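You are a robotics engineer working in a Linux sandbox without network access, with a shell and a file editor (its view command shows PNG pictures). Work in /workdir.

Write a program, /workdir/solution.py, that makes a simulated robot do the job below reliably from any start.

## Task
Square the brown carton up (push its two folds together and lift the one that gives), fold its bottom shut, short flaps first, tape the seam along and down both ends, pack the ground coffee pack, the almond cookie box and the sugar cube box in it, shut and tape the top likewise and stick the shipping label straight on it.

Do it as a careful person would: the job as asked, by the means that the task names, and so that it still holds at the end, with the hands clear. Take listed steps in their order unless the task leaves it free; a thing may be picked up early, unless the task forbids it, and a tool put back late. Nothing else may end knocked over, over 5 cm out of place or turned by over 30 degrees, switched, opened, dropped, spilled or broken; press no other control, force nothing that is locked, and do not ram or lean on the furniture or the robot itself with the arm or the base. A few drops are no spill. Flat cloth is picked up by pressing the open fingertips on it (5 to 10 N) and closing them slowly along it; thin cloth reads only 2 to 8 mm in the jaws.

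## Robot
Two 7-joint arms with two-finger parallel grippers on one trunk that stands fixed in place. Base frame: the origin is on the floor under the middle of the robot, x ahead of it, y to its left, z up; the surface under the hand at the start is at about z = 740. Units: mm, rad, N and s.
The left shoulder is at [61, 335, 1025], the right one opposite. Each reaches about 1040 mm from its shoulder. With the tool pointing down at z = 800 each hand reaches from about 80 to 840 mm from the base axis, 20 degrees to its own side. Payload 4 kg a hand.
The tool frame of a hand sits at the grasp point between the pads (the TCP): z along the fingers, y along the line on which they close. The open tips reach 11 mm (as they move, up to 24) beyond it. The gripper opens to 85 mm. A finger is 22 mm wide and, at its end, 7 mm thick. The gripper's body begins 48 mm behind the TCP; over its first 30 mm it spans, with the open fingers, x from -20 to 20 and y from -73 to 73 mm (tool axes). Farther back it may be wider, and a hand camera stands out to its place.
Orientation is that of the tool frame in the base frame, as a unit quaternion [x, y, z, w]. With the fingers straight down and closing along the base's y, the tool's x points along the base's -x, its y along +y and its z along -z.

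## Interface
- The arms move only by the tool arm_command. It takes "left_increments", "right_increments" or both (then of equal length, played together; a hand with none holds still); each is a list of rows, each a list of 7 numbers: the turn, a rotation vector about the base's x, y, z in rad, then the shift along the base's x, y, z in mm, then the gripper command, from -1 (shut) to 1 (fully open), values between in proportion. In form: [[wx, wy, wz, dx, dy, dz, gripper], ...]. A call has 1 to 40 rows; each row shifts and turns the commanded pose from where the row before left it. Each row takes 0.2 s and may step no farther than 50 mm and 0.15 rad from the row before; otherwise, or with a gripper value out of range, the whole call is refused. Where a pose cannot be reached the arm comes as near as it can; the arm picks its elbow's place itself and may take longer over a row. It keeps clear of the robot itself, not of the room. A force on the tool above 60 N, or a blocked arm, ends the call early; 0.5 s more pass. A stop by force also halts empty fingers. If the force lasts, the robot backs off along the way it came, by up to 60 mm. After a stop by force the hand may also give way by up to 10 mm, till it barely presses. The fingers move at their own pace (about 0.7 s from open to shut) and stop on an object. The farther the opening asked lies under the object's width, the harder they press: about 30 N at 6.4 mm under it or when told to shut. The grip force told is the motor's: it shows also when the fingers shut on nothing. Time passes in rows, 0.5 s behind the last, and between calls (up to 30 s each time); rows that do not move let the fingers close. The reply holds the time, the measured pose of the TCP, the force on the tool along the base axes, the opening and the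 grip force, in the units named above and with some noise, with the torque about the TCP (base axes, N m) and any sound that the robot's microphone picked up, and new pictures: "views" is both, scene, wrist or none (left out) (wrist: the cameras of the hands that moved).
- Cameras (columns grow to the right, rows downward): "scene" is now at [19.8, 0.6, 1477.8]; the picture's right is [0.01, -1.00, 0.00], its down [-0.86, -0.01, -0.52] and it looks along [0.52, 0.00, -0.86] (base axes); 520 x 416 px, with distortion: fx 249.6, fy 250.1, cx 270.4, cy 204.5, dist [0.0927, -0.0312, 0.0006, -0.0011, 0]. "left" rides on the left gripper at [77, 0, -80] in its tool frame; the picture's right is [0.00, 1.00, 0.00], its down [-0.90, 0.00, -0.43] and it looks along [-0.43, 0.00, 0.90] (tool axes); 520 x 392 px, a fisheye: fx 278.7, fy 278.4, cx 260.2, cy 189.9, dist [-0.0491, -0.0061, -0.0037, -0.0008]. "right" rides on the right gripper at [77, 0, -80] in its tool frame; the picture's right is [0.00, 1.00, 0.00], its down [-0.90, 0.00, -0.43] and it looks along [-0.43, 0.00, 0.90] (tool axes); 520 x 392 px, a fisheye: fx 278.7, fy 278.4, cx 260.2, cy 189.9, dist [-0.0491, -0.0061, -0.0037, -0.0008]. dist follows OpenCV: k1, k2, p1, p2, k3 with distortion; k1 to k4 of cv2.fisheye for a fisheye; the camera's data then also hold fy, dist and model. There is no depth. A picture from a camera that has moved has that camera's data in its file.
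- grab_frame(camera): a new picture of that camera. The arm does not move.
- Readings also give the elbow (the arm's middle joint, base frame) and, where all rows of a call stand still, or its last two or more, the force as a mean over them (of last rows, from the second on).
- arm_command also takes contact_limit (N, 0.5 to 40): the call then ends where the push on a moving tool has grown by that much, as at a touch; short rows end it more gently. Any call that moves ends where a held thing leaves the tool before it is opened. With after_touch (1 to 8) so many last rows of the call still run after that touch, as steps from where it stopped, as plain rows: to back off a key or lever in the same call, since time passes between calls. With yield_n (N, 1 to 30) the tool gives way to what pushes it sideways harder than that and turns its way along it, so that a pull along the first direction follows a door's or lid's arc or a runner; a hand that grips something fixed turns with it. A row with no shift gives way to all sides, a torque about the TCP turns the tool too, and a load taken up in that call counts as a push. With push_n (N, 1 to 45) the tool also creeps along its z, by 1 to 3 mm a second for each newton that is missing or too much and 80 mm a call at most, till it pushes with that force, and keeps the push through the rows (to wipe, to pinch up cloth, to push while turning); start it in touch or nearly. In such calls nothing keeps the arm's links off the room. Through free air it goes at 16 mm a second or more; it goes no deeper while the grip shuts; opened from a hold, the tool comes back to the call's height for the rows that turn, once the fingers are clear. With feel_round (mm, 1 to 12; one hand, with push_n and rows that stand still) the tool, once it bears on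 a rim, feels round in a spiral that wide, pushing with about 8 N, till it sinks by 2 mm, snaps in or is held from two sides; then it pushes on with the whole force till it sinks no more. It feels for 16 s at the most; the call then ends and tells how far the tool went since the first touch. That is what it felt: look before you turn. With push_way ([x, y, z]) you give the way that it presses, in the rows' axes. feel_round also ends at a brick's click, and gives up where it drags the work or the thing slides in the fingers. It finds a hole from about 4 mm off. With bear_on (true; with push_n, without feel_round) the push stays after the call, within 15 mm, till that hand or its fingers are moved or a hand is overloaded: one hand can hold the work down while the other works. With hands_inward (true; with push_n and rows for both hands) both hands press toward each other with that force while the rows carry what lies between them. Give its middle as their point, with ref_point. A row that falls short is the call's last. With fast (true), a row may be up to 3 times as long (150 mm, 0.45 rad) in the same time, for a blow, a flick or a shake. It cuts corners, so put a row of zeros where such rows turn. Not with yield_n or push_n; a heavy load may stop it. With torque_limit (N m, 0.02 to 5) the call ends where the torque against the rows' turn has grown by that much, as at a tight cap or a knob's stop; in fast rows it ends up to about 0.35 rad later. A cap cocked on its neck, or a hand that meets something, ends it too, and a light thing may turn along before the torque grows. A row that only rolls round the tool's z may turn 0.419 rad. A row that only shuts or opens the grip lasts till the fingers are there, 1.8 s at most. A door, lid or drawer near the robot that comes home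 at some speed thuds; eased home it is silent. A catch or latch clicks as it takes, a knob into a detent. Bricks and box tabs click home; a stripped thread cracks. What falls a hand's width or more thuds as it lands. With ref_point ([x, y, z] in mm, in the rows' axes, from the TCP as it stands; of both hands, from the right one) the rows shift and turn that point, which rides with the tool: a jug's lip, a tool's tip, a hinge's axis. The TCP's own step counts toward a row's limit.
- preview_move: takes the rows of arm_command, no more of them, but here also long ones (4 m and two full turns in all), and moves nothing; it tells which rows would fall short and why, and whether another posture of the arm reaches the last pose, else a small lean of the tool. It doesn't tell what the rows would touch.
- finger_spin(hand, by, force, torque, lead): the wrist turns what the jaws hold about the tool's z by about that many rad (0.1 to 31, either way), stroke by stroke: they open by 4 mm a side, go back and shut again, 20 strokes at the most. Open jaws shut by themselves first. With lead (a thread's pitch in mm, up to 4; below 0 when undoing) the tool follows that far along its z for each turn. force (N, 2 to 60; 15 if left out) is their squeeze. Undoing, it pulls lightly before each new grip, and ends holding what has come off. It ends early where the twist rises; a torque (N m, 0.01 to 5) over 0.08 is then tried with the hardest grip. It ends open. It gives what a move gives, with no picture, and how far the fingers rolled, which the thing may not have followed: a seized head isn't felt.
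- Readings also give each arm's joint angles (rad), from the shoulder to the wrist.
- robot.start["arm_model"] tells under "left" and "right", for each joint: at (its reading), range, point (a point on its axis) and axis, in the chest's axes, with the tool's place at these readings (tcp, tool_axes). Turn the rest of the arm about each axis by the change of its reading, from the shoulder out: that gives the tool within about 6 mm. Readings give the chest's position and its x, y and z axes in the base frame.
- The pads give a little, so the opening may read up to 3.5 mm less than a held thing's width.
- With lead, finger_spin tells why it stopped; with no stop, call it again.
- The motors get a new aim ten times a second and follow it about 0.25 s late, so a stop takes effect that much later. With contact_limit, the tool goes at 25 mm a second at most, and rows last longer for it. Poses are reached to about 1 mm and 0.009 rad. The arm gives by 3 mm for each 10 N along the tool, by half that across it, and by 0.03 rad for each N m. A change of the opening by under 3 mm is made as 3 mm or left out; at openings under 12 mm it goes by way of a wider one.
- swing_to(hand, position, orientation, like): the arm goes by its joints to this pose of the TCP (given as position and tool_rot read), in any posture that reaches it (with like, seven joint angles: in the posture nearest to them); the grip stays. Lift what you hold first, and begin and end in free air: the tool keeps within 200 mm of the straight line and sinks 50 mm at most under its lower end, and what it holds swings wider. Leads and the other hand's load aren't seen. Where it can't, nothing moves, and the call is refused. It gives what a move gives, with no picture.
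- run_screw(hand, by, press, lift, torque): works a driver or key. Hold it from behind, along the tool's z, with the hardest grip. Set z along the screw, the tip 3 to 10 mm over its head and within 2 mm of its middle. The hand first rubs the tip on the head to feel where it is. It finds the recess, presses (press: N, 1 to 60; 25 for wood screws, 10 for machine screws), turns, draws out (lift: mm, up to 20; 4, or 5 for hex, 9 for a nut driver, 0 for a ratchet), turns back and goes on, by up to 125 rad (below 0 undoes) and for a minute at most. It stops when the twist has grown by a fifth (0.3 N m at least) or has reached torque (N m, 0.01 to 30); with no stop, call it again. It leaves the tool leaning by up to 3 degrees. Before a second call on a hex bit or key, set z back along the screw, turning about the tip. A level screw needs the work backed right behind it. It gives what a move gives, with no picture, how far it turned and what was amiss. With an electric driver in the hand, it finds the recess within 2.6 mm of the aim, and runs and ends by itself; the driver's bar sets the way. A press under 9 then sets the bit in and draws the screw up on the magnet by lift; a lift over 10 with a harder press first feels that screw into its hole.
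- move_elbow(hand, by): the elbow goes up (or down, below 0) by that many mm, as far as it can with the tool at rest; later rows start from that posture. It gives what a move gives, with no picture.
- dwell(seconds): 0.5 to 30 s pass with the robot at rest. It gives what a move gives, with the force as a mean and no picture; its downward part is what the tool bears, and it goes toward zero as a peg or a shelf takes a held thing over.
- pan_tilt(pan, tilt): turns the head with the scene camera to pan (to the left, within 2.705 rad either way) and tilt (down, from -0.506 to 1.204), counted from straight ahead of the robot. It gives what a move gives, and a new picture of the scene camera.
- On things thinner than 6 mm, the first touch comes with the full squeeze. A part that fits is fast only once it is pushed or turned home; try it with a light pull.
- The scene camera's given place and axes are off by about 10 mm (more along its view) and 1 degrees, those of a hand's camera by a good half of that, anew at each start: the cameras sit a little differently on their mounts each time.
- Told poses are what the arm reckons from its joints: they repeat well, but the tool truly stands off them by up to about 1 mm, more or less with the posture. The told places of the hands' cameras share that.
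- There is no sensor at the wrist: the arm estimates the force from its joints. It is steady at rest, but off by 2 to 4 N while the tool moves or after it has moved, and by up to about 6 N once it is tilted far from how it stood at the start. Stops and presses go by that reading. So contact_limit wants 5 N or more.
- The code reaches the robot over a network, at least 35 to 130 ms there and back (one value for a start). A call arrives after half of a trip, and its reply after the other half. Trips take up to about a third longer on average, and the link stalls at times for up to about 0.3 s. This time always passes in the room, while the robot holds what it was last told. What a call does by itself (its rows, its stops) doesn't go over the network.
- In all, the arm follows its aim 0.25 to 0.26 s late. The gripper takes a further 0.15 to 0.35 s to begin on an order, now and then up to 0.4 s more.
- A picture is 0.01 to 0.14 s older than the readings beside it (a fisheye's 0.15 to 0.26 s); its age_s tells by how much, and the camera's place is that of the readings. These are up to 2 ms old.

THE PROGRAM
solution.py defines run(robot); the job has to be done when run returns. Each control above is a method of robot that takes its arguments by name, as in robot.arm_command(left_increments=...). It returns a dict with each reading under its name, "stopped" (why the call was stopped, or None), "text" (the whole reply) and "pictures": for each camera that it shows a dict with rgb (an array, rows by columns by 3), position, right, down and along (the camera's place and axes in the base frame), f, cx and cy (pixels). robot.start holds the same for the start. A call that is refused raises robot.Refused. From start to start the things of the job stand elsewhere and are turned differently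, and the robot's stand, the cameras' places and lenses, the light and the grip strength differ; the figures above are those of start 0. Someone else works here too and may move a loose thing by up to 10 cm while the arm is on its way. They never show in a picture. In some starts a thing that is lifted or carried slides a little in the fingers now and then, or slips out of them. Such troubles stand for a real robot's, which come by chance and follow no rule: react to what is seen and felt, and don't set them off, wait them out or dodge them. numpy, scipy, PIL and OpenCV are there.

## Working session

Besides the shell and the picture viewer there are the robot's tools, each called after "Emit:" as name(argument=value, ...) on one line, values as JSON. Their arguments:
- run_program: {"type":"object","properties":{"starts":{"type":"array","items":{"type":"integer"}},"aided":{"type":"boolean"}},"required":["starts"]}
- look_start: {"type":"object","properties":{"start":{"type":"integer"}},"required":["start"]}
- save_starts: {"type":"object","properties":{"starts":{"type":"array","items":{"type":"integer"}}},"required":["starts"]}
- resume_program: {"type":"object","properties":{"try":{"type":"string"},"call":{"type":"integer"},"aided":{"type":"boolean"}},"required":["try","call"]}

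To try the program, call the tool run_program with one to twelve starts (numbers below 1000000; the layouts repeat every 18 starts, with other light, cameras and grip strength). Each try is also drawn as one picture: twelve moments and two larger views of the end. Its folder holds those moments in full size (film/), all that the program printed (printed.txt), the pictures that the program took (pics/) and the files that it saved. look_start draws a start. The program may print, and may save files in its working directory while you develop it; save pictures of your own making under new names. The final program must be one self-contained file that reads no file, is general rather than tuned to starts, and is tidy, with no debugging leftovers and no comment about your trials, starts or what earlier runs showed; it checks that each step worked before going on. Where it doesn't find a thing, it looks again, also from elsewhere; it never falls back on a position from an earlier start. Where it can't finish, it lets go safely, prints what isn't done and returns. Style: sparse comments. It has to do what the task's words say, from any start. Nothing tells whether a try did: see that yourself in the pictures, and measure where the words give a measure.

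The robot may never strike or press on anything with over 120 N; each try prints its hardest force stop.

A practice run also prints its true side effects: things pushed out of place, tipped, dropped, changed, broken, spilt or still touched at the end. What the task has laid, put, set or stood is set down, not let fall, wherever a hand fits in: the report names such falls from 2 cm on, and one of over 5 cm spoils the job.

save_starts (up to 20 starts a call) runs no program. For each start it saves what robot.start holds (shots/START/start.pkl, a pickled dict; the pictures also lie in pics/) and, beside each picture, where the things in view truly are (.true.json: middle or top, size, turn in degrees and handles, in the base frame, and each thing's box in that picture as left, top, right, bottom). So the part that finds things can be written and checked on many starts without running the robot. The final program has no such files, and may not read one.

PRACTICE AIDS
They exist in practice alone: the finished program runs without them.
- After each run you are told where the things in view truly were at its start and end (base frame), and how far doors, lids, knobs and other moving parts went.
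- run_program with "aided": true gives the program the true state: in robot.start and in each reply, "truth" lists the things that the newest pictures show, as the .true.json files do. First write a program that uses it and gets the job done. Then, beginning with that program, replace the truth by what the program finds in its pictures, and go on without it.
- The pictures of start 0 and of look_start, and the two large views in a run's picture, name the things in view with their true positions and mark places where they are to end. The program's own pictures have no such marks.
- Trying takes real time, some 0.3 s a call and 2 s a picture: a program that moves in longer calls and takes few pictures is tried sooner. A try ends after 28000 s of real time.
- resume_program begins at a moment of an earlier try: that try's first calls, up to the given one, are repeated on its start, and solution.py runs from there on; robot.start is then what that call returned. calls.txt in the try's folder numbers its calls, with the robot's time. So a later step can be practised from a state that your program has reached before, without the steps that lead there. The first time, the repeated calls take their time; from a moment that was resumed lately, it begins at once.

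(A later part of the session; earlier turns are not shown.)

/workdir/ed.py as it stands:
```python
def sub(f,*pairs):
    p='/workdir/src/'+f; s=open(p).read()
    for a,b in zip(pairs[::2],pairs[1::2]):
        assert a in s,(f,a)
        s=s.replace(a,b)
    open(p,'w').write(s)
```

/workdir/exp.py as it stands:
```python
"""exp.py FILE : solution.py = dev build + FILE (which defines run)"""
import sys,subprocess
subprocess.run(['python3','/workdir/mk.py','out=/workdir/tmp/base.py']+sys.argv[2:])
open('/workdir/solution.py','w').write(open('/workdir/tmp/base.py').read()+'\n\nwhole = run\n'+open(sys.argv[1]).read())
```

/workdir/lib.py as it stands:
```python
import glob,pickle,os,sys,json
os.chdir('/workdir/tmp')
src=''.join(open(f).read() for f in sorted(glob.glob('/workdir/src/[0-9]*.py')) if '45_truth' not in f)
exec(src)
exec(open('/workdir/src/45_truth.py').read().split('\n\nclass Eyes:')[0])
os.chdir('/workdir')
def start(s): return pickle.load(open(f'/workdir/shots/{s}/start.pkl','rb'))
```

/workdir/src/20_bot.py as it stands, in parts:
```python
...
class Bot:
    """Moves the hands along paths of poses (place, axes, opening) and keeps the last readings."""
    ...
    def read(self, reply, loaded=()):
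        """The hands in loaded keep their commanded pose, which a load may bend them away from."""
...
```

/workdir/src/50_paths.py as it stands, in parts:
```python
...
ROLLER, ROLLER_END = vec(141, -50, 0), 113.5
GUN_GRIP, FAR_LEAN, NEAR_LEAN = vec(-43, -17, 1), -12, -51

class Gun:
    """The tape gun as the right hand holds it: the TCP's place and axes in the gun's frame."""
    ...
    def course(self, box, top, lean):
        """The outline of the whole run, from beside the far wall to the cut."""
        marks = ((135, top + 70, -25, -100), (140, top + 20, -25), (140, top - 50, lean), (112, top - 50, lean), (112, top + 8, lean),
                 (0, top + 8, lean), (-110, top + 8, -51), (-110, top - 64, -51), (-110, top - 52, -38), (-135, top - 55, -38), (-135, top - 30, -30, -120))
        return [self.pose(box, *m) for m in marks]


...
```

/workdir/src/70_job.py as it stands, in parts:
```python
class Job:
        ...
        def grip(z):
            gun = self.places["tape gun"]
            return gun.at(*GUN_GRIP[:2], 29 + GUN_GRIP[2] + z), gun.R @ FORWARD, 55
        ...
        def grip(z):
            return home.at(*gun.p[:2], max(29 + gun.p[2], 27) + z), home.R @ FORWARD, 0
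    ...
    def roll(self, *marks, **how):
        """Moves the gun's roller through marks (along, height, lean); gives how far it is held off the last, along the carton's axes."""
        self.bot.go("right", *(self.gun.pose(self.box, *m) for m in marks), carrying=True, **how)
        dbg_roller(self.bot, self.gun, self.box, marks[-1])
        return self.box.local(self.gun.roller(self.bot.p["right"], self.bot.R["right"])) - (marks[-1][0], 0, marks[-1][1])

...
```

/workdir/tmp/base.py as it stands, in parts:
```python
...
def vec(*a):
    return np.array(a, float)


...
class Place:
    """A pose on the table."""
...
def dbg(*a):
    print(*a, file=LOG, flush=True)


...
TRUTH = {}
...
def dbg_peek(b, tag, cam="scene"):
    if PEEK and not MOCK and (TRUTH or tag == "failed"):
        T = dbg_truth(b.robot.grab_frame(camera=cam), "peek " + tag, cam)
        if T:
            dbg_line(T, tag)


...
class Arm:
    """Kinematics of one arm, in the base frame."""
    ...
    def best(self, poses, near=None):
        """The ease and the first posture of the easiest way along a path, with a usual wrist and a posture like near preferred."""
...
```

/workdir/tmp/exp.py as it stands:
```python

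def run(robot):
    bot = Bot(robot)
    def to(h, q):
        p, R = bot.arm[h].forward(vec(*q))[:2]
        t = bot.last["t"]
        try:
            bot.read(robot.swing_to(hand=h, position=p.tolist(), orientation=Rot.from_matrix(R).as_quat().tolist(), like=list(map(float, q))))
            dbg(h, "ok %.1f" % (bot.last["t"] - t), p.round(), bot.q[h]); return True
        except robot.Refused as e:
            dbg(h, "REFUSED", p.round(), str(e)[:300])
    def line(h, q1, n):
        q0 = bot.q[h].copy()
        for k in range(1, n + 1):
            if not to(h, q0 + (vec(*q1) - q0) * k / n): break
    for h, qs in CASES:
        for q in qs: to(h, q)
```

```bash
cd /workdir && cat > tmp/xt.py <<'E'
def setup(robot, box, gun):
    job = Job.__new__(Job); job.bot = bot = Bot(robot); job.box, job.gun = box, gun
    bot.grip.update(right=0, left=85); TRUTH['x'] = (0, {})
    def mv(*marks, step=5):
        bot.heard = ""
        g = job.roll(*marks, step=step, settle=2, strict=False)
        m = marks[-1]
        dbg("> aim %s give %.1f %.1f %.1f w %.1f F %s %s" % (m, *g, bot.width["right"], np.round(bot.force["right"] @ box.R), re.findall("rip|snap", bot.heard)))
        return g
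    return job, bot, mv
E
cat tmp/xt.py > tmp/x1.py; cat >> tmp/x1.py <<'E'
def run(robot):
    job, bot, mv = setup(robot, Place(519, -207, 14), Gun(vec(-53.4, -17.8, -5.9), 35.3))
    top, over = 176, 181.6
    mv((-105, over, -51), (-113, over - 1, -51), (-117, top - 2, -51), (-117, top - 6, -51), step=3)
    mv((-110, top - 6, -51), step=4)
    for d in (20, 35, 50): mv((-110, top - d, -51))
    dbg_peek(bot, "a", "left"); dbg_peek(bot, "a")
    mv((-120, top - 50, -51), (-120, top - 6, -51), (-120, top - 6, -60))
    mv((-110, top - 6, -60), step=4)
    for d in (20, 35, 50): mv((-110, top - d, -60))
    dbg_peek(bot, "b", "left"); dbg_peek(bot, "b")
    mv((-120, top - 50, -60), (-120, top - 6, -60))
    mv((-106, top - 6, -60), step=4)
    for d in (20, 35, 50): mv((-106, top - d, -60))
    dbg_peek(bot, "c", "left"); dbg_peek(bot, "c")
E
python3 exp.py tmp/x1.py
```

```text
2012 lines
```

Emit:
resume_program(try="032_start6", call=109, aided=true)

```text
start 6: the program ran to its end; ended at 258 s after 23 calls; force stops 0; side effects: none; picture: runs/040_start6/film.png
truly, at the start (base frame, mm): brown carton middle [496.0, -160.0, 742.0], turned -92.0 degrees; ground coffee pack middle [489.0, 13.0, 760.0], turned 170.0 degrees; brown carton inside top [451.0, -159.0, 813.0], turned -92.0 degrees; almond cookie box middle [454.0, 139.0, 759.0], turned -95.0 degrees; sugar cube box middle [775.0, -126.0, 755.0], turned 72.0 degrees; shipping label middle [662.0, 91.0, 815.0], turned -123.0 degrees; brown carton back wall middle [491.0, -300.0, 751.0], turned to 178.0 degrees (shut 90.0, open 0.0); brown carton back bottom flap middle [405.0, -297.0, 751.0], turned to 0.0 degrees (shut 90.0, open 0.0); brown carton back top flap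 middle [577.0, -303.0, 751.0], turned to 0.0 degrees (shut 90.0, open 0.0); red tape gun middle [586.0, -496.0, 769.0], turned 10.0 degrees; brown carton front bottom flap middle [410.0, -157.0, 742.0], turned to 0.0 degrees (shut 90.0, open 0.0); brown carton left wall middle [497.0, -130.0, 748.0], turned to 2.0 degrees (shut 90.0, open 0.0); brown carton front top flap middle [582.0, -163.0, 742.0], turned to 0.0 degrees (shut 90.0, open 0.0); brown carton left bottom flap middle [414.0, -127.0, 748.0], turned to 0.0 degrees (shut 90.0, open 0.0); brown carton left top flap middle [579.0, -133.0, 748.0], turned to 0.0 degrees (shut 90.0, open 0.0); label feeder middle [687.0, 74.0, 777.0], turned -123.0 degrees
truly, at the end (base frame, mm): brown carton middle [526.0, -203.0, 861.0], turned -167.0 degrees; ground coffee pack middle [489.0, 13.0, 760.0], turned 170.0 degrees; brown carton inside top [541.0, -273.0, 906.0], turned -167.0 degrees; almond cookie box middle [454.0, 139.0, 759.0], turned -95.0 degrees; sugar cube box middle [775.0, -126.0, 755.0], turned 72.0 degrees; shipping label middle [662.0, 91.0, 815.0], turned -123.0 degrees; brown carton front bottom flap middle [528.0, -211.0, 947.0], turned to 13.2 degrees (shut 90.0, open 0.0); brown carton left bottom flap middle [606.0, -258.0, 915.0], turned to 78.8 degrees (shut 90.0, open 0.0); brown carton front top flap middle [526.0, -203.0, 775.0], turned to 0.7 degrees (shut 90.0, open 0.0); brown carton right wall middle [442.0, -295.0, 861.0], turned to 89.5 degrees (shut 90.0, open 0.0); brown carton left wall middle [640.0, -251.0, 861.0], turned to 89.5 degrees (shut 90.0, open 0.0); brown carton right bottom flap middle [475.0, -288.0, 917.0], turned to 75.4 degrees (shut 90.0, open 0.0);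 brown carton left top flap middle [640.0, -251.0, 779.0], turned to 0.0 degrees (shut 90.0, open 0.0); brown carton right top flap middle [442.0, -295.0, 779.0], turned to 0.1 degrees (shut 90.0, open 0.0); label feeder middle [687.0, 74.0, 777.0], turned -123.0 degrees; brown carton back wall middle [556.0, -343.0, 861.0], turned to 90.5 degrees (shut 90.0, open 0.0)
truly, parts that move: brown carton back wall turns from 90 (shut) to 0 (open) degrees: 178 at the start, 50.8 to 178 on the way, 90.5 at the end; brown carton back bottom flap turns from 90 (shut) to 0 (open) degrees: 0 at the start, -139.8 to 0 on the way, -61.5 at the end; brown carton back top flap turns from 90 (shut) to 0 (open) degrees: 0 at the start, -4 to 19.4 on the way, 2.6 at the end; brown carton front bottom flap turns from 90 (shut) to 0 (open) degrees: 0 at the start, -29.4 to 38.5 on the way, 13.2 at the end; brown carton left wall turns from 90 (shut) to 0 (open) degrees: 2 at the start, 2 to 129.2 on the way, 89.5 at the end; brown carton front top flap turns from 90 (shut) to 0 (open) degrees: 0 at the start, -3.1 to 2.2 on the way, 0.7 at the end; brown carton left bottom flap turns from 90 (shut) to 0 (open) degrees: 0 at the start, 0 to 110.5 on the way, 78.8 at the end; brown carton left top flap turns from 90 (shut) to 0 (open) degrees: 0 at the start, 0 to 0 on the way, 0 at the end
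```

```bash
cd /workdir && ./lg $(ls runs | tail -1) 1 400 170 | grep "^>\|T \|SHORT"
```

```text
> aim (-117, 170, -51) give 2.8 -3.7 -2.5 w 0.0 F [2. 2. 2.] []
> aim (-110, 170, -51) give 2.5 -3.8 -2.3 w 0.0 F [-0.  3.  1.] []
> aim (-110, 156, -51) give 2.6 -4.1 -2.1 w 0.0 F [0. 1. 1.] []
> aim (-110, 141, -51) give 2.4 -3.6 -2.5 w 0.0 F [-0.  2.  1.] []
> aim (-110, 126, -51) give 3.0 -3.8 -1.5 w 0.0 F [-0.  1.  2.] []
   T a c=526,-203,861 yaw=-167.0 tilt=90 bb=-62 bt=3 bw=90 fb=13 lb=79 lw=90
   T a c=526,-203,861 yaw=-167.0 tilt=90 bw=90 fb=13 lb=79 lw=90 rb=75 rw=90
> aim (-120, 170, -60) give 2.8 -2.5 -1.8 w 0.0 F [-1.  1.  2.] []
> aim (-110, 170, -60) give 2.5 -3.2 -2.0 w 0.0 F [1. 3. 1.] []
> aim (-110, 156, -60) give 2.5 -2.9 -2.0 w 0.0 F [2. 2. 1.] []
> aim (-110, 141, -60) give 2.8 -3.3 -1.5 w 0.0 F [2. 2. 2.] []
> aim (-110, 126, -60) give 2.4 -3.1 -2.0 w 0.0 F [-0.  3.  0.] []
   T b c=526,-203,861 yaw=-167.0 tilt=90 bw=90 fb=13 lb=79 lw=90 rb=75 rw=90
   T b c=526,-203,861 yaw=-167.0 tilt=90 bw=90 fb=13 lb=79 lw=90 rb=75 rw=90
> aim (-120, 170, -60) give 2.6 -3.1 -2.2 w 0.0 F [ 0.  0. -0.] []
> aim (-106, 170, -60) give 2.3 -3.0 -2.1 w 0.0 F [-1.  1.  1.] []
> aim (-106, 156, -60) give 2.1 -2.3 -2.1 w 0.0 F [1. 3. 2.] []
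> aim (-106, 141, -60) give 2.7 -2.5 -1.6 w 0.0 F [2. 2. 1.] []
> aim (-106, 126, -60) give 2.5 -2.5 -2.4 w 0.0 F [-1.  2.  0.] []
   T c c=526,-203,861 yaw=-167.0 tilt=90 bw=90 fb=13 lb=79 lw=90 rb=75 rw=90
   T c c=526,-203,861 yaw=-167.0 tilt=90 bw=90 fb=13 lb=79 lw=90 rb=75 rw=90
```

```bash
cd /workdir && cat mockall.sh; cat > tmp/e1.py <<'E'
exec(open('/workdir/ed.py').read())
sub('50_paths.py','vec(-43, -17, 1), -12, -51','vec(-43, -17, 1), -12, -62',
'(-110, top + 8, -51), (-110, top - 64, -51),','(-110, top + 8, NEAR_LEAN), (-110, top - 64, NEAR_LEAN),')
E
python3 tmp/e1.py; cat > tmp/w1.py <<'E'
exec(open('/workdir/lib.py').read())
s=start(0); arm=Arm(s,'right')
for x,y in ((430,-230),(470,-210),(520,-200),(560,-260)):
  yaw = math.degrees(math.atan2(y + 345, x - 60)) - (x - 480) * 0.065
  for rim in (172,106):
    out=[]
    for lean in (-51,-58,-64,-70):
        NEAR_LEAN=lean
        out.append(' '.join('%.2f'%arm.best(Gun(GUN_GRIP-X*d*0.4,d).course(Place(x,y,yaw+np.interp(d,(0,17,35),(-5,0,4))),rim+4,FAR_LEAN))[0] for d in (0,35)))
    print(x,y,rim,' | '.join(out))
E
python3 tmp/w1.py
```

```text
#!/bin/bash
cd /workdir; python3 mk.py truth out=tmp/sol_mock.py >/dev/null || exit
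(python3 mock.py ${1:-35} 0 2 4 6 8 10 12 14 16 > tmp/k1 2>&1 & python3 mock.py ${2:-0} 1 3 5 7 9 11 13 15 17 > tmp/k2 2>&1; wait); cat tmp/k1 tmp/k2 | sed -e 's/left/L/g;s/right/R/g' -e 's/ calls=[0-9]* cpu=[0-9]*//' | grep -v '^ *$' | cut -c1-200
430 -230 172 0.50 0.50 | 0.50 0.50 | 0.50 0.42 | 0.50 0.42
430 -230 106 0.50 0.50 | 0.50 0.48 | 0.46 0.48 | 0.46 0.48
470 -210 172 0.50 0.50 | 0.50 0.50 | 0.50 0.45 | 0.50 0.45
470 -210 106 0.50 0.50 | 0.50 0.50 | 0.49 0.50 | 0.49 0.50
520 -200 172 0.50 0.50 | 0.50 0.50 | 0.50 0.48 | 0.50 0.45
520 -200 106 0.50 0.50 | 0.50 0.50 | 0.50 0.48 | 0.50 0.45
560 -260 172 0.50 0.50 | 0.50 0.44 | 0.50 0.33 | 0.50 0.28
560 -260 106 0.50 0.50 | 0.50 0.39 | 0.50 0.33 | 0.50 0.28
```

```bash
cd /workdir && wc -l src/* && cat src/00_base.py src/05_dbg.py src/20_bot.py
```

```text
   141 src/00_base.py
   192 src/05_dbg.py
    85 src/10_arm.py
   159 src/20_bot.py
    65 src/30_shapes.py
   145 src/40_cam.py
   134 src/42_looks.py
   120 src/44_eyes.py
    58 src/45_truth.py
   195 src/50_paths.py
   159 src/60_plan.py
   594 src/70_job.py
  2047 total
"""Sets up a flat carton, tapes its bottom, packs three goods, tapes its top and labels it. Units: mm, degrees, N."""
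import contextlib
import copy
import itertools
import math
import re

import cv2
import numpy as np
from scipy.optimize import least_squares, minimize
from scipy.spatial import ConvexHull
from scipy.spatial.transform import Rotation as Rot

X, Y, Z = np.eye(3)
HANDS = ("left", "right")
SIDE, OTHER = {"left": 1, "right": -1}, {"left": "right", "right": "left"}
SHOULDER = {h: np.array([61.0, 335 * s, 1025]) for h, s in SIDE.items()}
TABLE = 740.0
SAFE = 1030.0


class Trouble(Exception):
    """A step didn't work."""


class Slipped(Trouble):
    """The held thing left the hand."""


class Short(Trouble):
    """The arm fell short of a pose."""


def vec(*a):
    return np.array(a, float)


def norm(v):
    return float(np.linalg.norm(v))


def unit(v):
    return np.asarray(v, float) / norm(v)


def cosd(a):
    return math.cos(math.radians(a))


def sind(a):
    return math.sin(math.radians(a))


def wrap(a, period=360):
    return (a + period / 2) % period - period / 2


def rot(axis, deg):
    return Rot.from_rotvec(unit(axis) * math.radians(deg)).as_matrix()


def turn_between(a, b):
    return Rot.from_matrix(b @ a.T).as_rotvec()


class Place:
    """A pose on the table."""

    def __init__(self, x, y, yaw):
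        c, s = cosd(yaw), sind(yaw)
        self.yaw, self.c, self.R = wrap(yaw), vec(x, y, TABLE), np.array([[c, -s, 0], [s, c, 0], [0, 0, 1]])
        self.e1, self.e2 = self.R[:, 0], self.R[:, 1]

    def at(self, a, b, z=0):
        return self.c + self.R @ (a, b, z)

    def put(self, points):
        return self.c + np.asarray(points, float) @ self.R.T

    def local(self, points):
        return (np.asarray(points, float) - self.c) @ self.R

    def moved(self, a, b, turn=0):
        return Place(*self.at(a, b)[:2], self.yaw + turn)

    def toward(self, other, k):
        return Place(*(self.c + (other.c - self.c) * k)[:2], self.yaw + wrap(other.yaw - self.yaw) * k)


def tool(z, x):
    """Tool axes with the fingers along z and the camera's side towards x."""
    z = unit(z)
    x = unit(np.asarray(x, float) - z * np.dot(x, z))
    return np.column_stack([x, np.cross(z, x), z])


def tip(opening):
    """How far the fingertips reach beyond the TCP."""
    return math.sqrt(57.5**2 - (opening / 2 - 5.5)**2) - 33


def tips_at(R, point, opening, edge=0):
    """The pose (place, axes, opening) that has the fingertips' middle, or their edge along the tool's x, at point."""
    return np.asarray(point, float) - R @ (edge, 0, tip(opening)), R, opening


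def touching(R, point, n, opening):
    """The pose in which the fingertips, pushing along n, just touch the plane through point."""
    return tips_at(R, point - n * (11 * abs(R[:, 0] @ n) + (opening / 2 + 7) * abs(R[:, 1] @ n)), opening)


def within_reach(h, point, R):
    """The axes R of a hand that points down, leaned towards its shoulder as far as it must to reach point."""
    way = (point - SHOULDER[h]) * (1, 1, 0)
    most = math.sqrt(680**2 - (point[2] - 755)**2)
    return rot(np.cross(way, Z), np.clip((norm(way) - most) / 4.5, 0, 40)) @ R


def reaching(h, pose):
    return pose[0], within_reach(h, pose[0], pose[1]), pose[2]


def shifted(pose, d):
    return (pose[0] + d, *pose[1:])


def wrist(h, pose):
    """The wrist's place, seen from the shoulder."""
    return pose[0] - pose[1][:, 2] * 310 - SHOULDER[h]


def raised(h, pose, z):
    """The pose lifted to that height, and drawn towards the shoulder if the arm is too short for it."""
    if pose[0][2] >= z:
        return pose
    pose = shifted(pose, Z * (z - pose[0][2]))
    way, up = wrist(h, pose) * (1, 1, 0), wrist(h, pose)[2]
    return shifted(pose, -unit(way) * max(0, norm(way) - math.sqrt(720**2 - up**2)))


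FORWARD = tool(-Z, X)

import json, pickle, base64, sys, os, time, traceback
LOG, SEEN = open("log.txt", "w"), open("seen.jsonl", "w")
MOCK = [float(os.environ["MOCK_DROOP"])] if "MOCK_DROOP" in os.environ else None
RESUME, UNTIL, PEEK = None, 99, True
INSPECT = False
KNOWN, START = None, [-1]
np.set_printoptions(precision=2, suppress=True)


def dbg(*a):
    print(*a, file=LOG, flush=True)


class Counter:
    def __init__(self, robot):
        self.robot, self.start, self.Refused, self.calls = robot, robot.start, robot.Refused, 0

    def __getattr__(self, name):
        def call(**k):
            self.calls += 1
            COUNT[0] = self.calls
            return getattr(self.robot, name)(**k)
        return call


COUNT, JOB = [0], [None]


def dbg_robot(robot):
    pic = robot.start["pictures"]["scene"]
    START[0] = KNOWN["F"].get("%.2f%.2f" % (pic["cx"], pic["f"]), -1)
    return Counter(robot)


def dbg_where():
    f = sys._getframe()
    while f and not (isinstance(f.f_locals.get("self"), Job) and f.f_code.co_name not in ("<lambda>", "park", "overlook", "roll", "lay")):
        f = f.f_back
    return "%s:%d" % (f.f_code.co_name, f.f_lineno) if f else ""


def dbg_call(b):
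    r = b.last
    s = "#%d %s t=%.0f" % (COUNT[0], dbg_where(), r["t"])
    for h in HANDS:
        s += " |%s %s F%s w%.0f" % (h[0], ",".join("%.0f" % x for x in b.p[h]), ",".join("%.0f" % x for x in b.force[h]), b.width[h])
    if r.get("heard"):
        s += " heard=%s" % r["heard"]
    if r.get("stopped"):
        s += " STOP " + r["stopped"][11:].replace("the force on the tool changed by as much as was asked; the commanded pose now lies on the row's line, as far along as the tool got", "touch")
    dbg(s)
    dbg("        q", " | ".join(",".join("%.2f" % x for x in b.q[h]) + " e" + ",".join("%.0f" % x for x in r[h + "_elbow"]) + " g%.0f" % r[h + "_grip_force"] for h in HANDS))
    for line in r["text"].split("\n"):
        if "out of reach" in line:
            dbg("   SHORT", line.replace("out of reach, approached as far as the arm can", "")[:200])


TRUTH = {}


def dbg_tag():
    f, names = sys._getframe(1), []
    while f:
        if isinstance(f.f_locals.get("self"), (Job, Eyes)) and f.f_code.co_name not in ("grab", "view", "see", "<lambda>", "<listcomp>", "<genexpr>"):
            names.append(f.f_code.co_name + (" " + f.f_locals["name"] if not names and isinstance(f.f_locals.get("name"), str) else ""))
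        f = f.f_back
    return "<".join(names[:3])


def dbg_truth(r, tag, cam, bot=None):
    T = {t["name"].replace("brown carton ", ""): t for t in r.get("truth", [])}
    TRUTH.update({n: (COUNT[0], t) for n, t in T.items()})
    if not MOCK:
        job = JOB[0]
        extra = {"opening": bot.width.get(cam), "box": job and job.box and [*job.box.c[:2], job.box.yaw]} if bot else {}
        print(json.dumps({"call": COUNT[0], "tag": tag, "cam": cam, "truth": T, **extra}), file=SEEN, flush=True)
    return T


def dbg_recent(bot, name):
    def recent():
        return {n: t for n, (c, t) in TRUTH.items() if c >= COUNT[0] - 2}
    if name not in recent() and TRUTH and PEEK:
        dbg_truth(bot.robot.grab_frame(camera="scene"), "peek truth", "scene")
    return recent()


def dbg_found(bot, name, place, q, *more):
    T = true_place(name, {n: t for n, (c, t) in TRUTH.items() if c >= COUNT[0] - 2 or name in ("leaflet", "flat carton")})
    dbg("   found", name, place and "%.0f %.0f %.1f" % (*place.c[:2], place.yaw), "q %.2f" % q, *("%.1f" % m for m in more),
        T and place and "ERR %.1f %.1f %.1f" % (*T.local(place.c)[:2], wrap(place.yaw - T.yaw, 180)) or "")


def dbg_carton(bot, guess, x, q):
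    T = dbg_recent(bot, "brown carton")
    box, p = true_box(T, len(x) == 4 and T.get("brown carton", {}).get("tilt", 0) > 45 and T["brown carton"]["tilt"] < 135), Place(*x[:3])
    dbg("   carton q %.2f moved %.1f %.1f %.1f" % (q, *guess.local(p.c)[:2], p.yaw - guess.yaw), np.round(x[3:]), box and "ERR %.1f %.1f %.1f" % (*box.local(p.c)[:2], wrap(p.yaw - box.yaw, 90)) or "")
    if T:
        dbg_line(T, "seen")


def dbg_held(bot, h, name, x, q):
    t = dbg_recent(bot, name).get(name)
    p, R, _ = grasp_pose(Place(0, 0, 0), GOODS[name])
    dbg("   held", name, "q %.2f" % q, np.round(x, 1), "TRUE %s tilt %s" % (np.round(R @ (bot.R[h].T @ (vec(*t["centre"]) - bot.p[h])) + p - Z * (TABLE + GOODS[name][2] / 2), 1), t["tilt"]) if t else "")


def dbg_gun(bot, gun, q):
    t, s = dbg_recent(bot, "red tape gun").get("red tape gun"), ""
    if t:
        R, p = bot.R["right"], bot.p["right"]
        c, h = R.T @ (vec(*t["centre"]) - p), R.T @ (vec(*t["handles"][0]) - p)
        droop = math.degrees(math.atan2((c - h)[2], (c - h)[0]))
        s = "TRUE %.1f %s" % (droop, np.round(-Gun(droop=droop).R @ c, 1))
    dbg("   gun droop %.1f q %.2f" % (gun.droop, q), np.round(gun.p, 1), s)


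def dbg_line(T, tag):
    c = T.get("brown carton")
    s = "   T %s " % tag + ("c=%s yaw=%s tilt=%s " % (",".join("%.0f" % x for x in c["centre"]), c["yaw"], c["tilt"]) if c else "")
    s += " ".join("%s=%.0f" % ("".join(w[0] for w in n.split()[:2]), t["now"]) for n, t in sorted(T.items()) if "now" in t)
    if c and tag.startswith(("stow", "open", "label", "shut")):
        box = true_box(T)
        for n, t in T.items():
            if (n in GOODS or n == "shipping label") and norm(box.local(t["centre"])[:2]) < 130:
                s += " %s@%s,%d,%d" % (n.split()[1], ",".join("%.0f" % x for x in box.local(t["centre"])), wrap(t["yaw"] - box.yaw - 90, 180), t["tilt"])
    dbg(s)


def dbg_peek(b, tag, cam="scene"):
    if PEEK and not MOCK and (TRUTH or tag == "failed"):
        T = dbg_truth(b.robot.grab_frame(camera=cam), "peek " + tag, cam)
        if T:
            dbg_line(T, tag)


def dbg_roller(b, gun, box, mark):
    A = b.R["right"] @ gun.R.T
    p = box.local(b.p["right"] + A @ (ROLLER - gun.p))
    dbg("   roller %.1f %.1f %.1f lean %.1f  aim %.1f %.1f  F %s" % (*p, math.degrees(math.atan2(-A[:, 0] @ box.e1, -A[2, 0])), mark[0], mark[1], np.round(b.force["right"] @ box.R, 1)))


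def dbg_inspect(job, rim):
    if MOCK or not INSPECT:
        return
    b, box = job.bot, job.box
    job.park("right")
    for R, eye in ((tool(-Z + box.e1 * 1.0, box.e1), box.at(-220, 0, rim + 200)), (tool(-Z - box.e1 * 0.1, box.e1), box.at(250, 0, rim + 130))):
        p = eye - R @ (77, 0, -80)
        try:
            b.travel({"right": [(p, R, 85)]}, settle=1)
        except Trouble:
            pass
        dbg_peek(b, "inspect", "right")


def dbg_route(b, routes, paths):
    pass


def dbg_stage(job, k, name):
    JOB[0] = job
    if RESUME:
        state = pickle.loads(base64.b64decode(RESUME))
        if k < state["k"]:
            return True
        if k == state["k"]:
            job.bot.robot.calls = COUNT[0] = state["calls"]
            job.places = {n: Place(*v) for n, v in state["places"].items()}
            job.box, job.droops = state["box"] and Place(*state["box"]), state["droops"]
            job.depth = ground({n: Place(*v) for n, v in state["first"].items()})
            job.first = state["first"]
            job.bot.aim, job.bot.grip = state["aim"], state["grip"]
            job.eyes.__dict__.update(state["eyes"])
            job.eyes.samples = {h: [0] * 9 for h in HANDS}
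    flat = {n: (*p.c[:2], p.yaw) for n, p in job.places.items()}
    if k == 1:
        job.first = flat
    state = dict(k=k, calls=COUNT[0], places=flat, box=job.box and (*job.box.c[:2], job.box.yaw), droops=job.droops, first=getattr(job, "first", None),
                 aim=job.bot.aim, grip=job.bot.grip, eyes={a: v for a, v in job.eyes.__dict__.items() if a in ("error", "cast")})
    with open("stage%d.txt" % k, "w") as f:
        f.write(base64.b64encode(pickle.dumps(state)).decode())
    dbg("== %d %s  call %d t=%.0f" % (k, name, COUNT[0], job.bot.last["t"]), job.box and "box %.0f %.0f %.1f" % (*job.box.c[:2], job.box.yaw) or "")
    return k >= UNTIL


def dbg_fail(job, trouble):
    dbg("FAILED", trouble, "|", " ".join("%s:%d" % (f.name, f.lineno) for f in traceback.extract_tb(trouble.__traceback__)))
    dbg_peek(job.bot, "failed")
    for h in HANDS:
        dbg_peek(job.bot, "failed", h)


def roll_of(h, R):
    """How a hand is rolled: 0 with its camera ahead, 90 with it outward, -180 with it towards the robot."""
    axis = np.cross(R[:, 2], -Z)
    x = R[:, 0] if norm(axis) < 1e-6 else rot(axis, math.degrees(math.atan2(norm(axis), -R[2, 2]))) @ R[:, 0]
    return wrap(SIDE[h] * math.degrees(math.atan2(x[1], x[0])) + 40) - 40


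def rolled(h, roll):
    return rot(Z, SIDE[h] * roll) @ FORWARD


class Bot:
    """Moves the hands along paths of poses (place, axes, opening) and keeps the last readings."""

    def __init__(self, robot):
        self.robot = robot
        self.arm = {h: Arm(robot.start, h) for h in HANDS}
        self.p, self.R, self.q, self.force, self.width, self.aim = {}, {}, {}, {}, {}, {}
        self.heard = ""
        self.read(robot.start)
        self.grip = dict(self.width)

    def read(self, reply, loaded=()):
        """The hands in loaded keep their commanded pose, which a load may bend them away from."""
        self.last = reply
        self.heard += str(reply.get("heard", ""))
        for h in HANDS:
            self.p[h], self.R[h] = vec(*reply[h + "_position"]), Rot.from_quat(reply[h + "_tool_rot"]).as_matrix()
            self.q[h], self.width[h] = vec(*reply[h + "_joint angles"]), reply[h + "_grip_width"]
            self.force[h] = vec(*reply.get(h + "_mean force", reply[h + "_wrist_force"]))
            if h not in loaded:
                self.aim[h] = (self.p[h], self.R[h])

    def pose(self, h):
        return (*self.aim[h], self.grip[h])

    def give(self):
        """How far the thing between the hands holds them apart, beyond what was commanded."""
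        return norm(self.p["left"] - self.p["right"]) - norm(self.aim["left"][0] - self.aim["right"][0])

    def rows(self, paths, step, turn):
        """The pose of each row, the hands passing their paths' poses at the same time."""
        out = {h: [self.pose(h)] for h in paths}
        for k in range(max(map(len, paths.values()))):
            legs = {}
            for h, path in paths.items():
                (p, R, _), (p1, R1, opening) = out[h][-1], path[min(k, len(path) - 1)]
                legs[h] = (p, R, p1 - p, turn_between(R, R1), opening)
            n = math.ceil(max(max(norm(d) / step, norm(a) / turn, 0.5) for _, _, d, a, _ in legs.values()))
            for h, (p, R, d, a, opening) in legs.items():
                out[h] += [(p + d * i / n, cv2.Rodrigues(a * i / n)[0] @ R, opening) for i in range(1, n + 1)]
        return {h: v[1:] for h, v in out.items()}

    def play(self, paths, step=49.0, turn=0.149, settle=0, touch=None, carrying=False, strict=True):
        """Plays the paths together. With touch (N), tells whether they ended early on a touch."""
        todo = {h: v + v[-1:] * settle for h, v in self.rows(paths, step, turn).items()}
        while any(todo.values()):
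            args = {"contact_limit": touch} if touch else {}
            for h, v in todo.items():
                args[h + "_increments"] = [[*map(float, turn_between(a[1], b[1])), *map(float, b[0] - a[0]), float(np.clip(b[2] / 42.5 - 1, -1, 1))]
                                           for a, b in zip([self.aim[h]] + v, v[:40])]
            reply = self.robot.arm_command(**args)
            stop, short = reply["stopped"] or "", "out of reach" in reply["text"]
            row = re.search(r"row (\d+)", stop)
            n = min(int(row[1]) if row else 40, len(v))
            for h, v in todo.items():
                self.aim[h], self.grip[h] = v[n - 1][:2], v[n - 1][2]
            self.read(reply, () if stop else [h for h in HANDS if not (short and h in todo)])
            dbg_call(self)
            if "left the tool" in stop:
                if carrying is True or carrying and carrying + " hand" in stop:
                    raise Slipped("the held thing slipped out")
            elif "changed by" in stop:
                return True
            elif stop:
                raise Trouble("a hand ran into something")
            elif short and strict and any(norm(self.p[h] - v[n - 1][0]) > 12 or norm(turn_between(self.R[h], v[n - 1][1])) > 0.12 for h, v in todo.items()):
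                raise Short("a pose is out of reach")
            todo = self.rows({h: v[n - 1:] for h, v in todo.items()}, 49.9, 0.1499) if stop or short and n < len(v) else {h: v[n:] for h, v in todo.items()}
        return False

    def go(self, h, *poses, **how):
        return self.play({h: poses}, **how)

    def both(self, path, **how):
        return self.play({h: path(h) for h in HANDS}, **how)

    def shift(self, h, d, **how):
        return self.go(h, shifted(self.pose(h), d), **how)

    def jaws(self, h, opening, settle=4):
        self.go(h, (*self.aim[h], opening), settle=settle)
        return self.width[h]

    def route(self, h, path, height, wide):
        """A way through the free air to a path, nearer to the shoulder if need be, and the ease of both."""
        up, over = raised(h, self.pose(h), height), raised(h, path[0], height)
        a, b = roll_of(h, up[1]), roll_of(h, over[1])
        half = cv2.Rodrigues(turn_between(up[1], over[1]) / 2)[0] @ up[1] if abs(a - b) < 100 else rolled(h, (a + b) / 2)
        mid = (up[0] + over[0]) / 2 + Y * SIDE[h] * wide * (abs(a - b) > 60)
        ways = []
        for pull in (0, 80, 160):
            way = [up, (mid + unit((SHOULDER[h] - mid) * (1, 1, 0)) * pull, half, over[2]), over]
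            ways.append((self.arm[h].follow(self.q[h], way + list(path)), way))
            if ways[-1][0] >= 0.15:
                break
        return max(ways, key=lambda w: w[0])

    def swing(self, h, pose, q):
        """Goes to a pose by the joints, by way of a place near the shoulder if the straight way is refused; tells whether it got there."""
        def to(p, R, like):
            try:
                self.read(self.robot.swing_to(hand=h, position=p.tolist(), orientation=Rot.from_matrix(R).as_quat().tolist(), like=like.tolist()), [OTHER[h]])
                dbg_call(self)
                return True
            except self.robot.Refused as why:
                dbg("   REFUSED", str(why)[:200])
                return False
        there = self.arm[h].inverse(*pose[:2], q, 80)[0]
        if to(*pose[:2], there):
            return True
        near = vec(400, 330 * SIDE[h], SAFE + 70)
        ways = [(np.abs(way - there).max(), R, way) for R in (FORWARD, rolled(h, -60)) for way in self.arm[h].postures(near, R)]
        return to(near, *min(ways, key=lambda w: w[0])[1:]) and to(*pose[:2], there)

    def travel(self, paths, height=SAFE, again=False, **how):
        """Brings each hand through the free air to the first pose of its path, in a posture that suits the whole path."""
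        routes, swings, high = {}, {}, max(SAFE, height) + 60
        for h, path in paths.items():
            now, routes[h] = self.route(h, path, height, 60 * (len(paths) > 1))
            now *= 0.3 if self.q[h][5] < 0 < now and not how.get("carrying") else 1
            if now < (0.06 if how.get("carrying") else 0.15) or again:
                up, _, over = routes[h]
                ease, q = self.arm[h].best([over, *path], self.q[h])
                dbg("   posture", h, "%.2f -> %.2f" % (now, ease), q)
                if ease > (-1 if again else now + 0.03):
                    if again or self.arm[h].follow(self.q[h], routes[h]) < 0.05 or q[5] * self.q[h][5] < 0:
                        routes[h], over = [raised(h, up, high)], raised(h, over, high)
                    swings[h] = (over, q)
        try:
            if swings:
                self.play({h: routes[h][:1] for h in paths}, **{**how, "strict": False})
                for h in sorted(paths, key=lambda h: -norm(paths[h][0][0] - self.p[OTHER[h]])):
                    if routes[h][1:]:
                        self.go(h, *routes[h][1:], **how)
                    if h in swings and not self.swing(h, *swings[h]):
                        self.go(h, *self.route(h, paths[h], height, 0)[1], **how)
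            self.play({h: ([] if swings else routes[h]) + [paths[h][0]] for h in paths}, **how)
        except Short:
            dbg("   SHORT in travel")
            if again:
                raise
            self.travel(paths, height, True, **how)
        self.aim.update({h: (self.p[h], self.R[h]) for h in paths})

    def wait(self, seconds):
        self.read(self.robot.dwell(seconds=seconds), HANDS)
```

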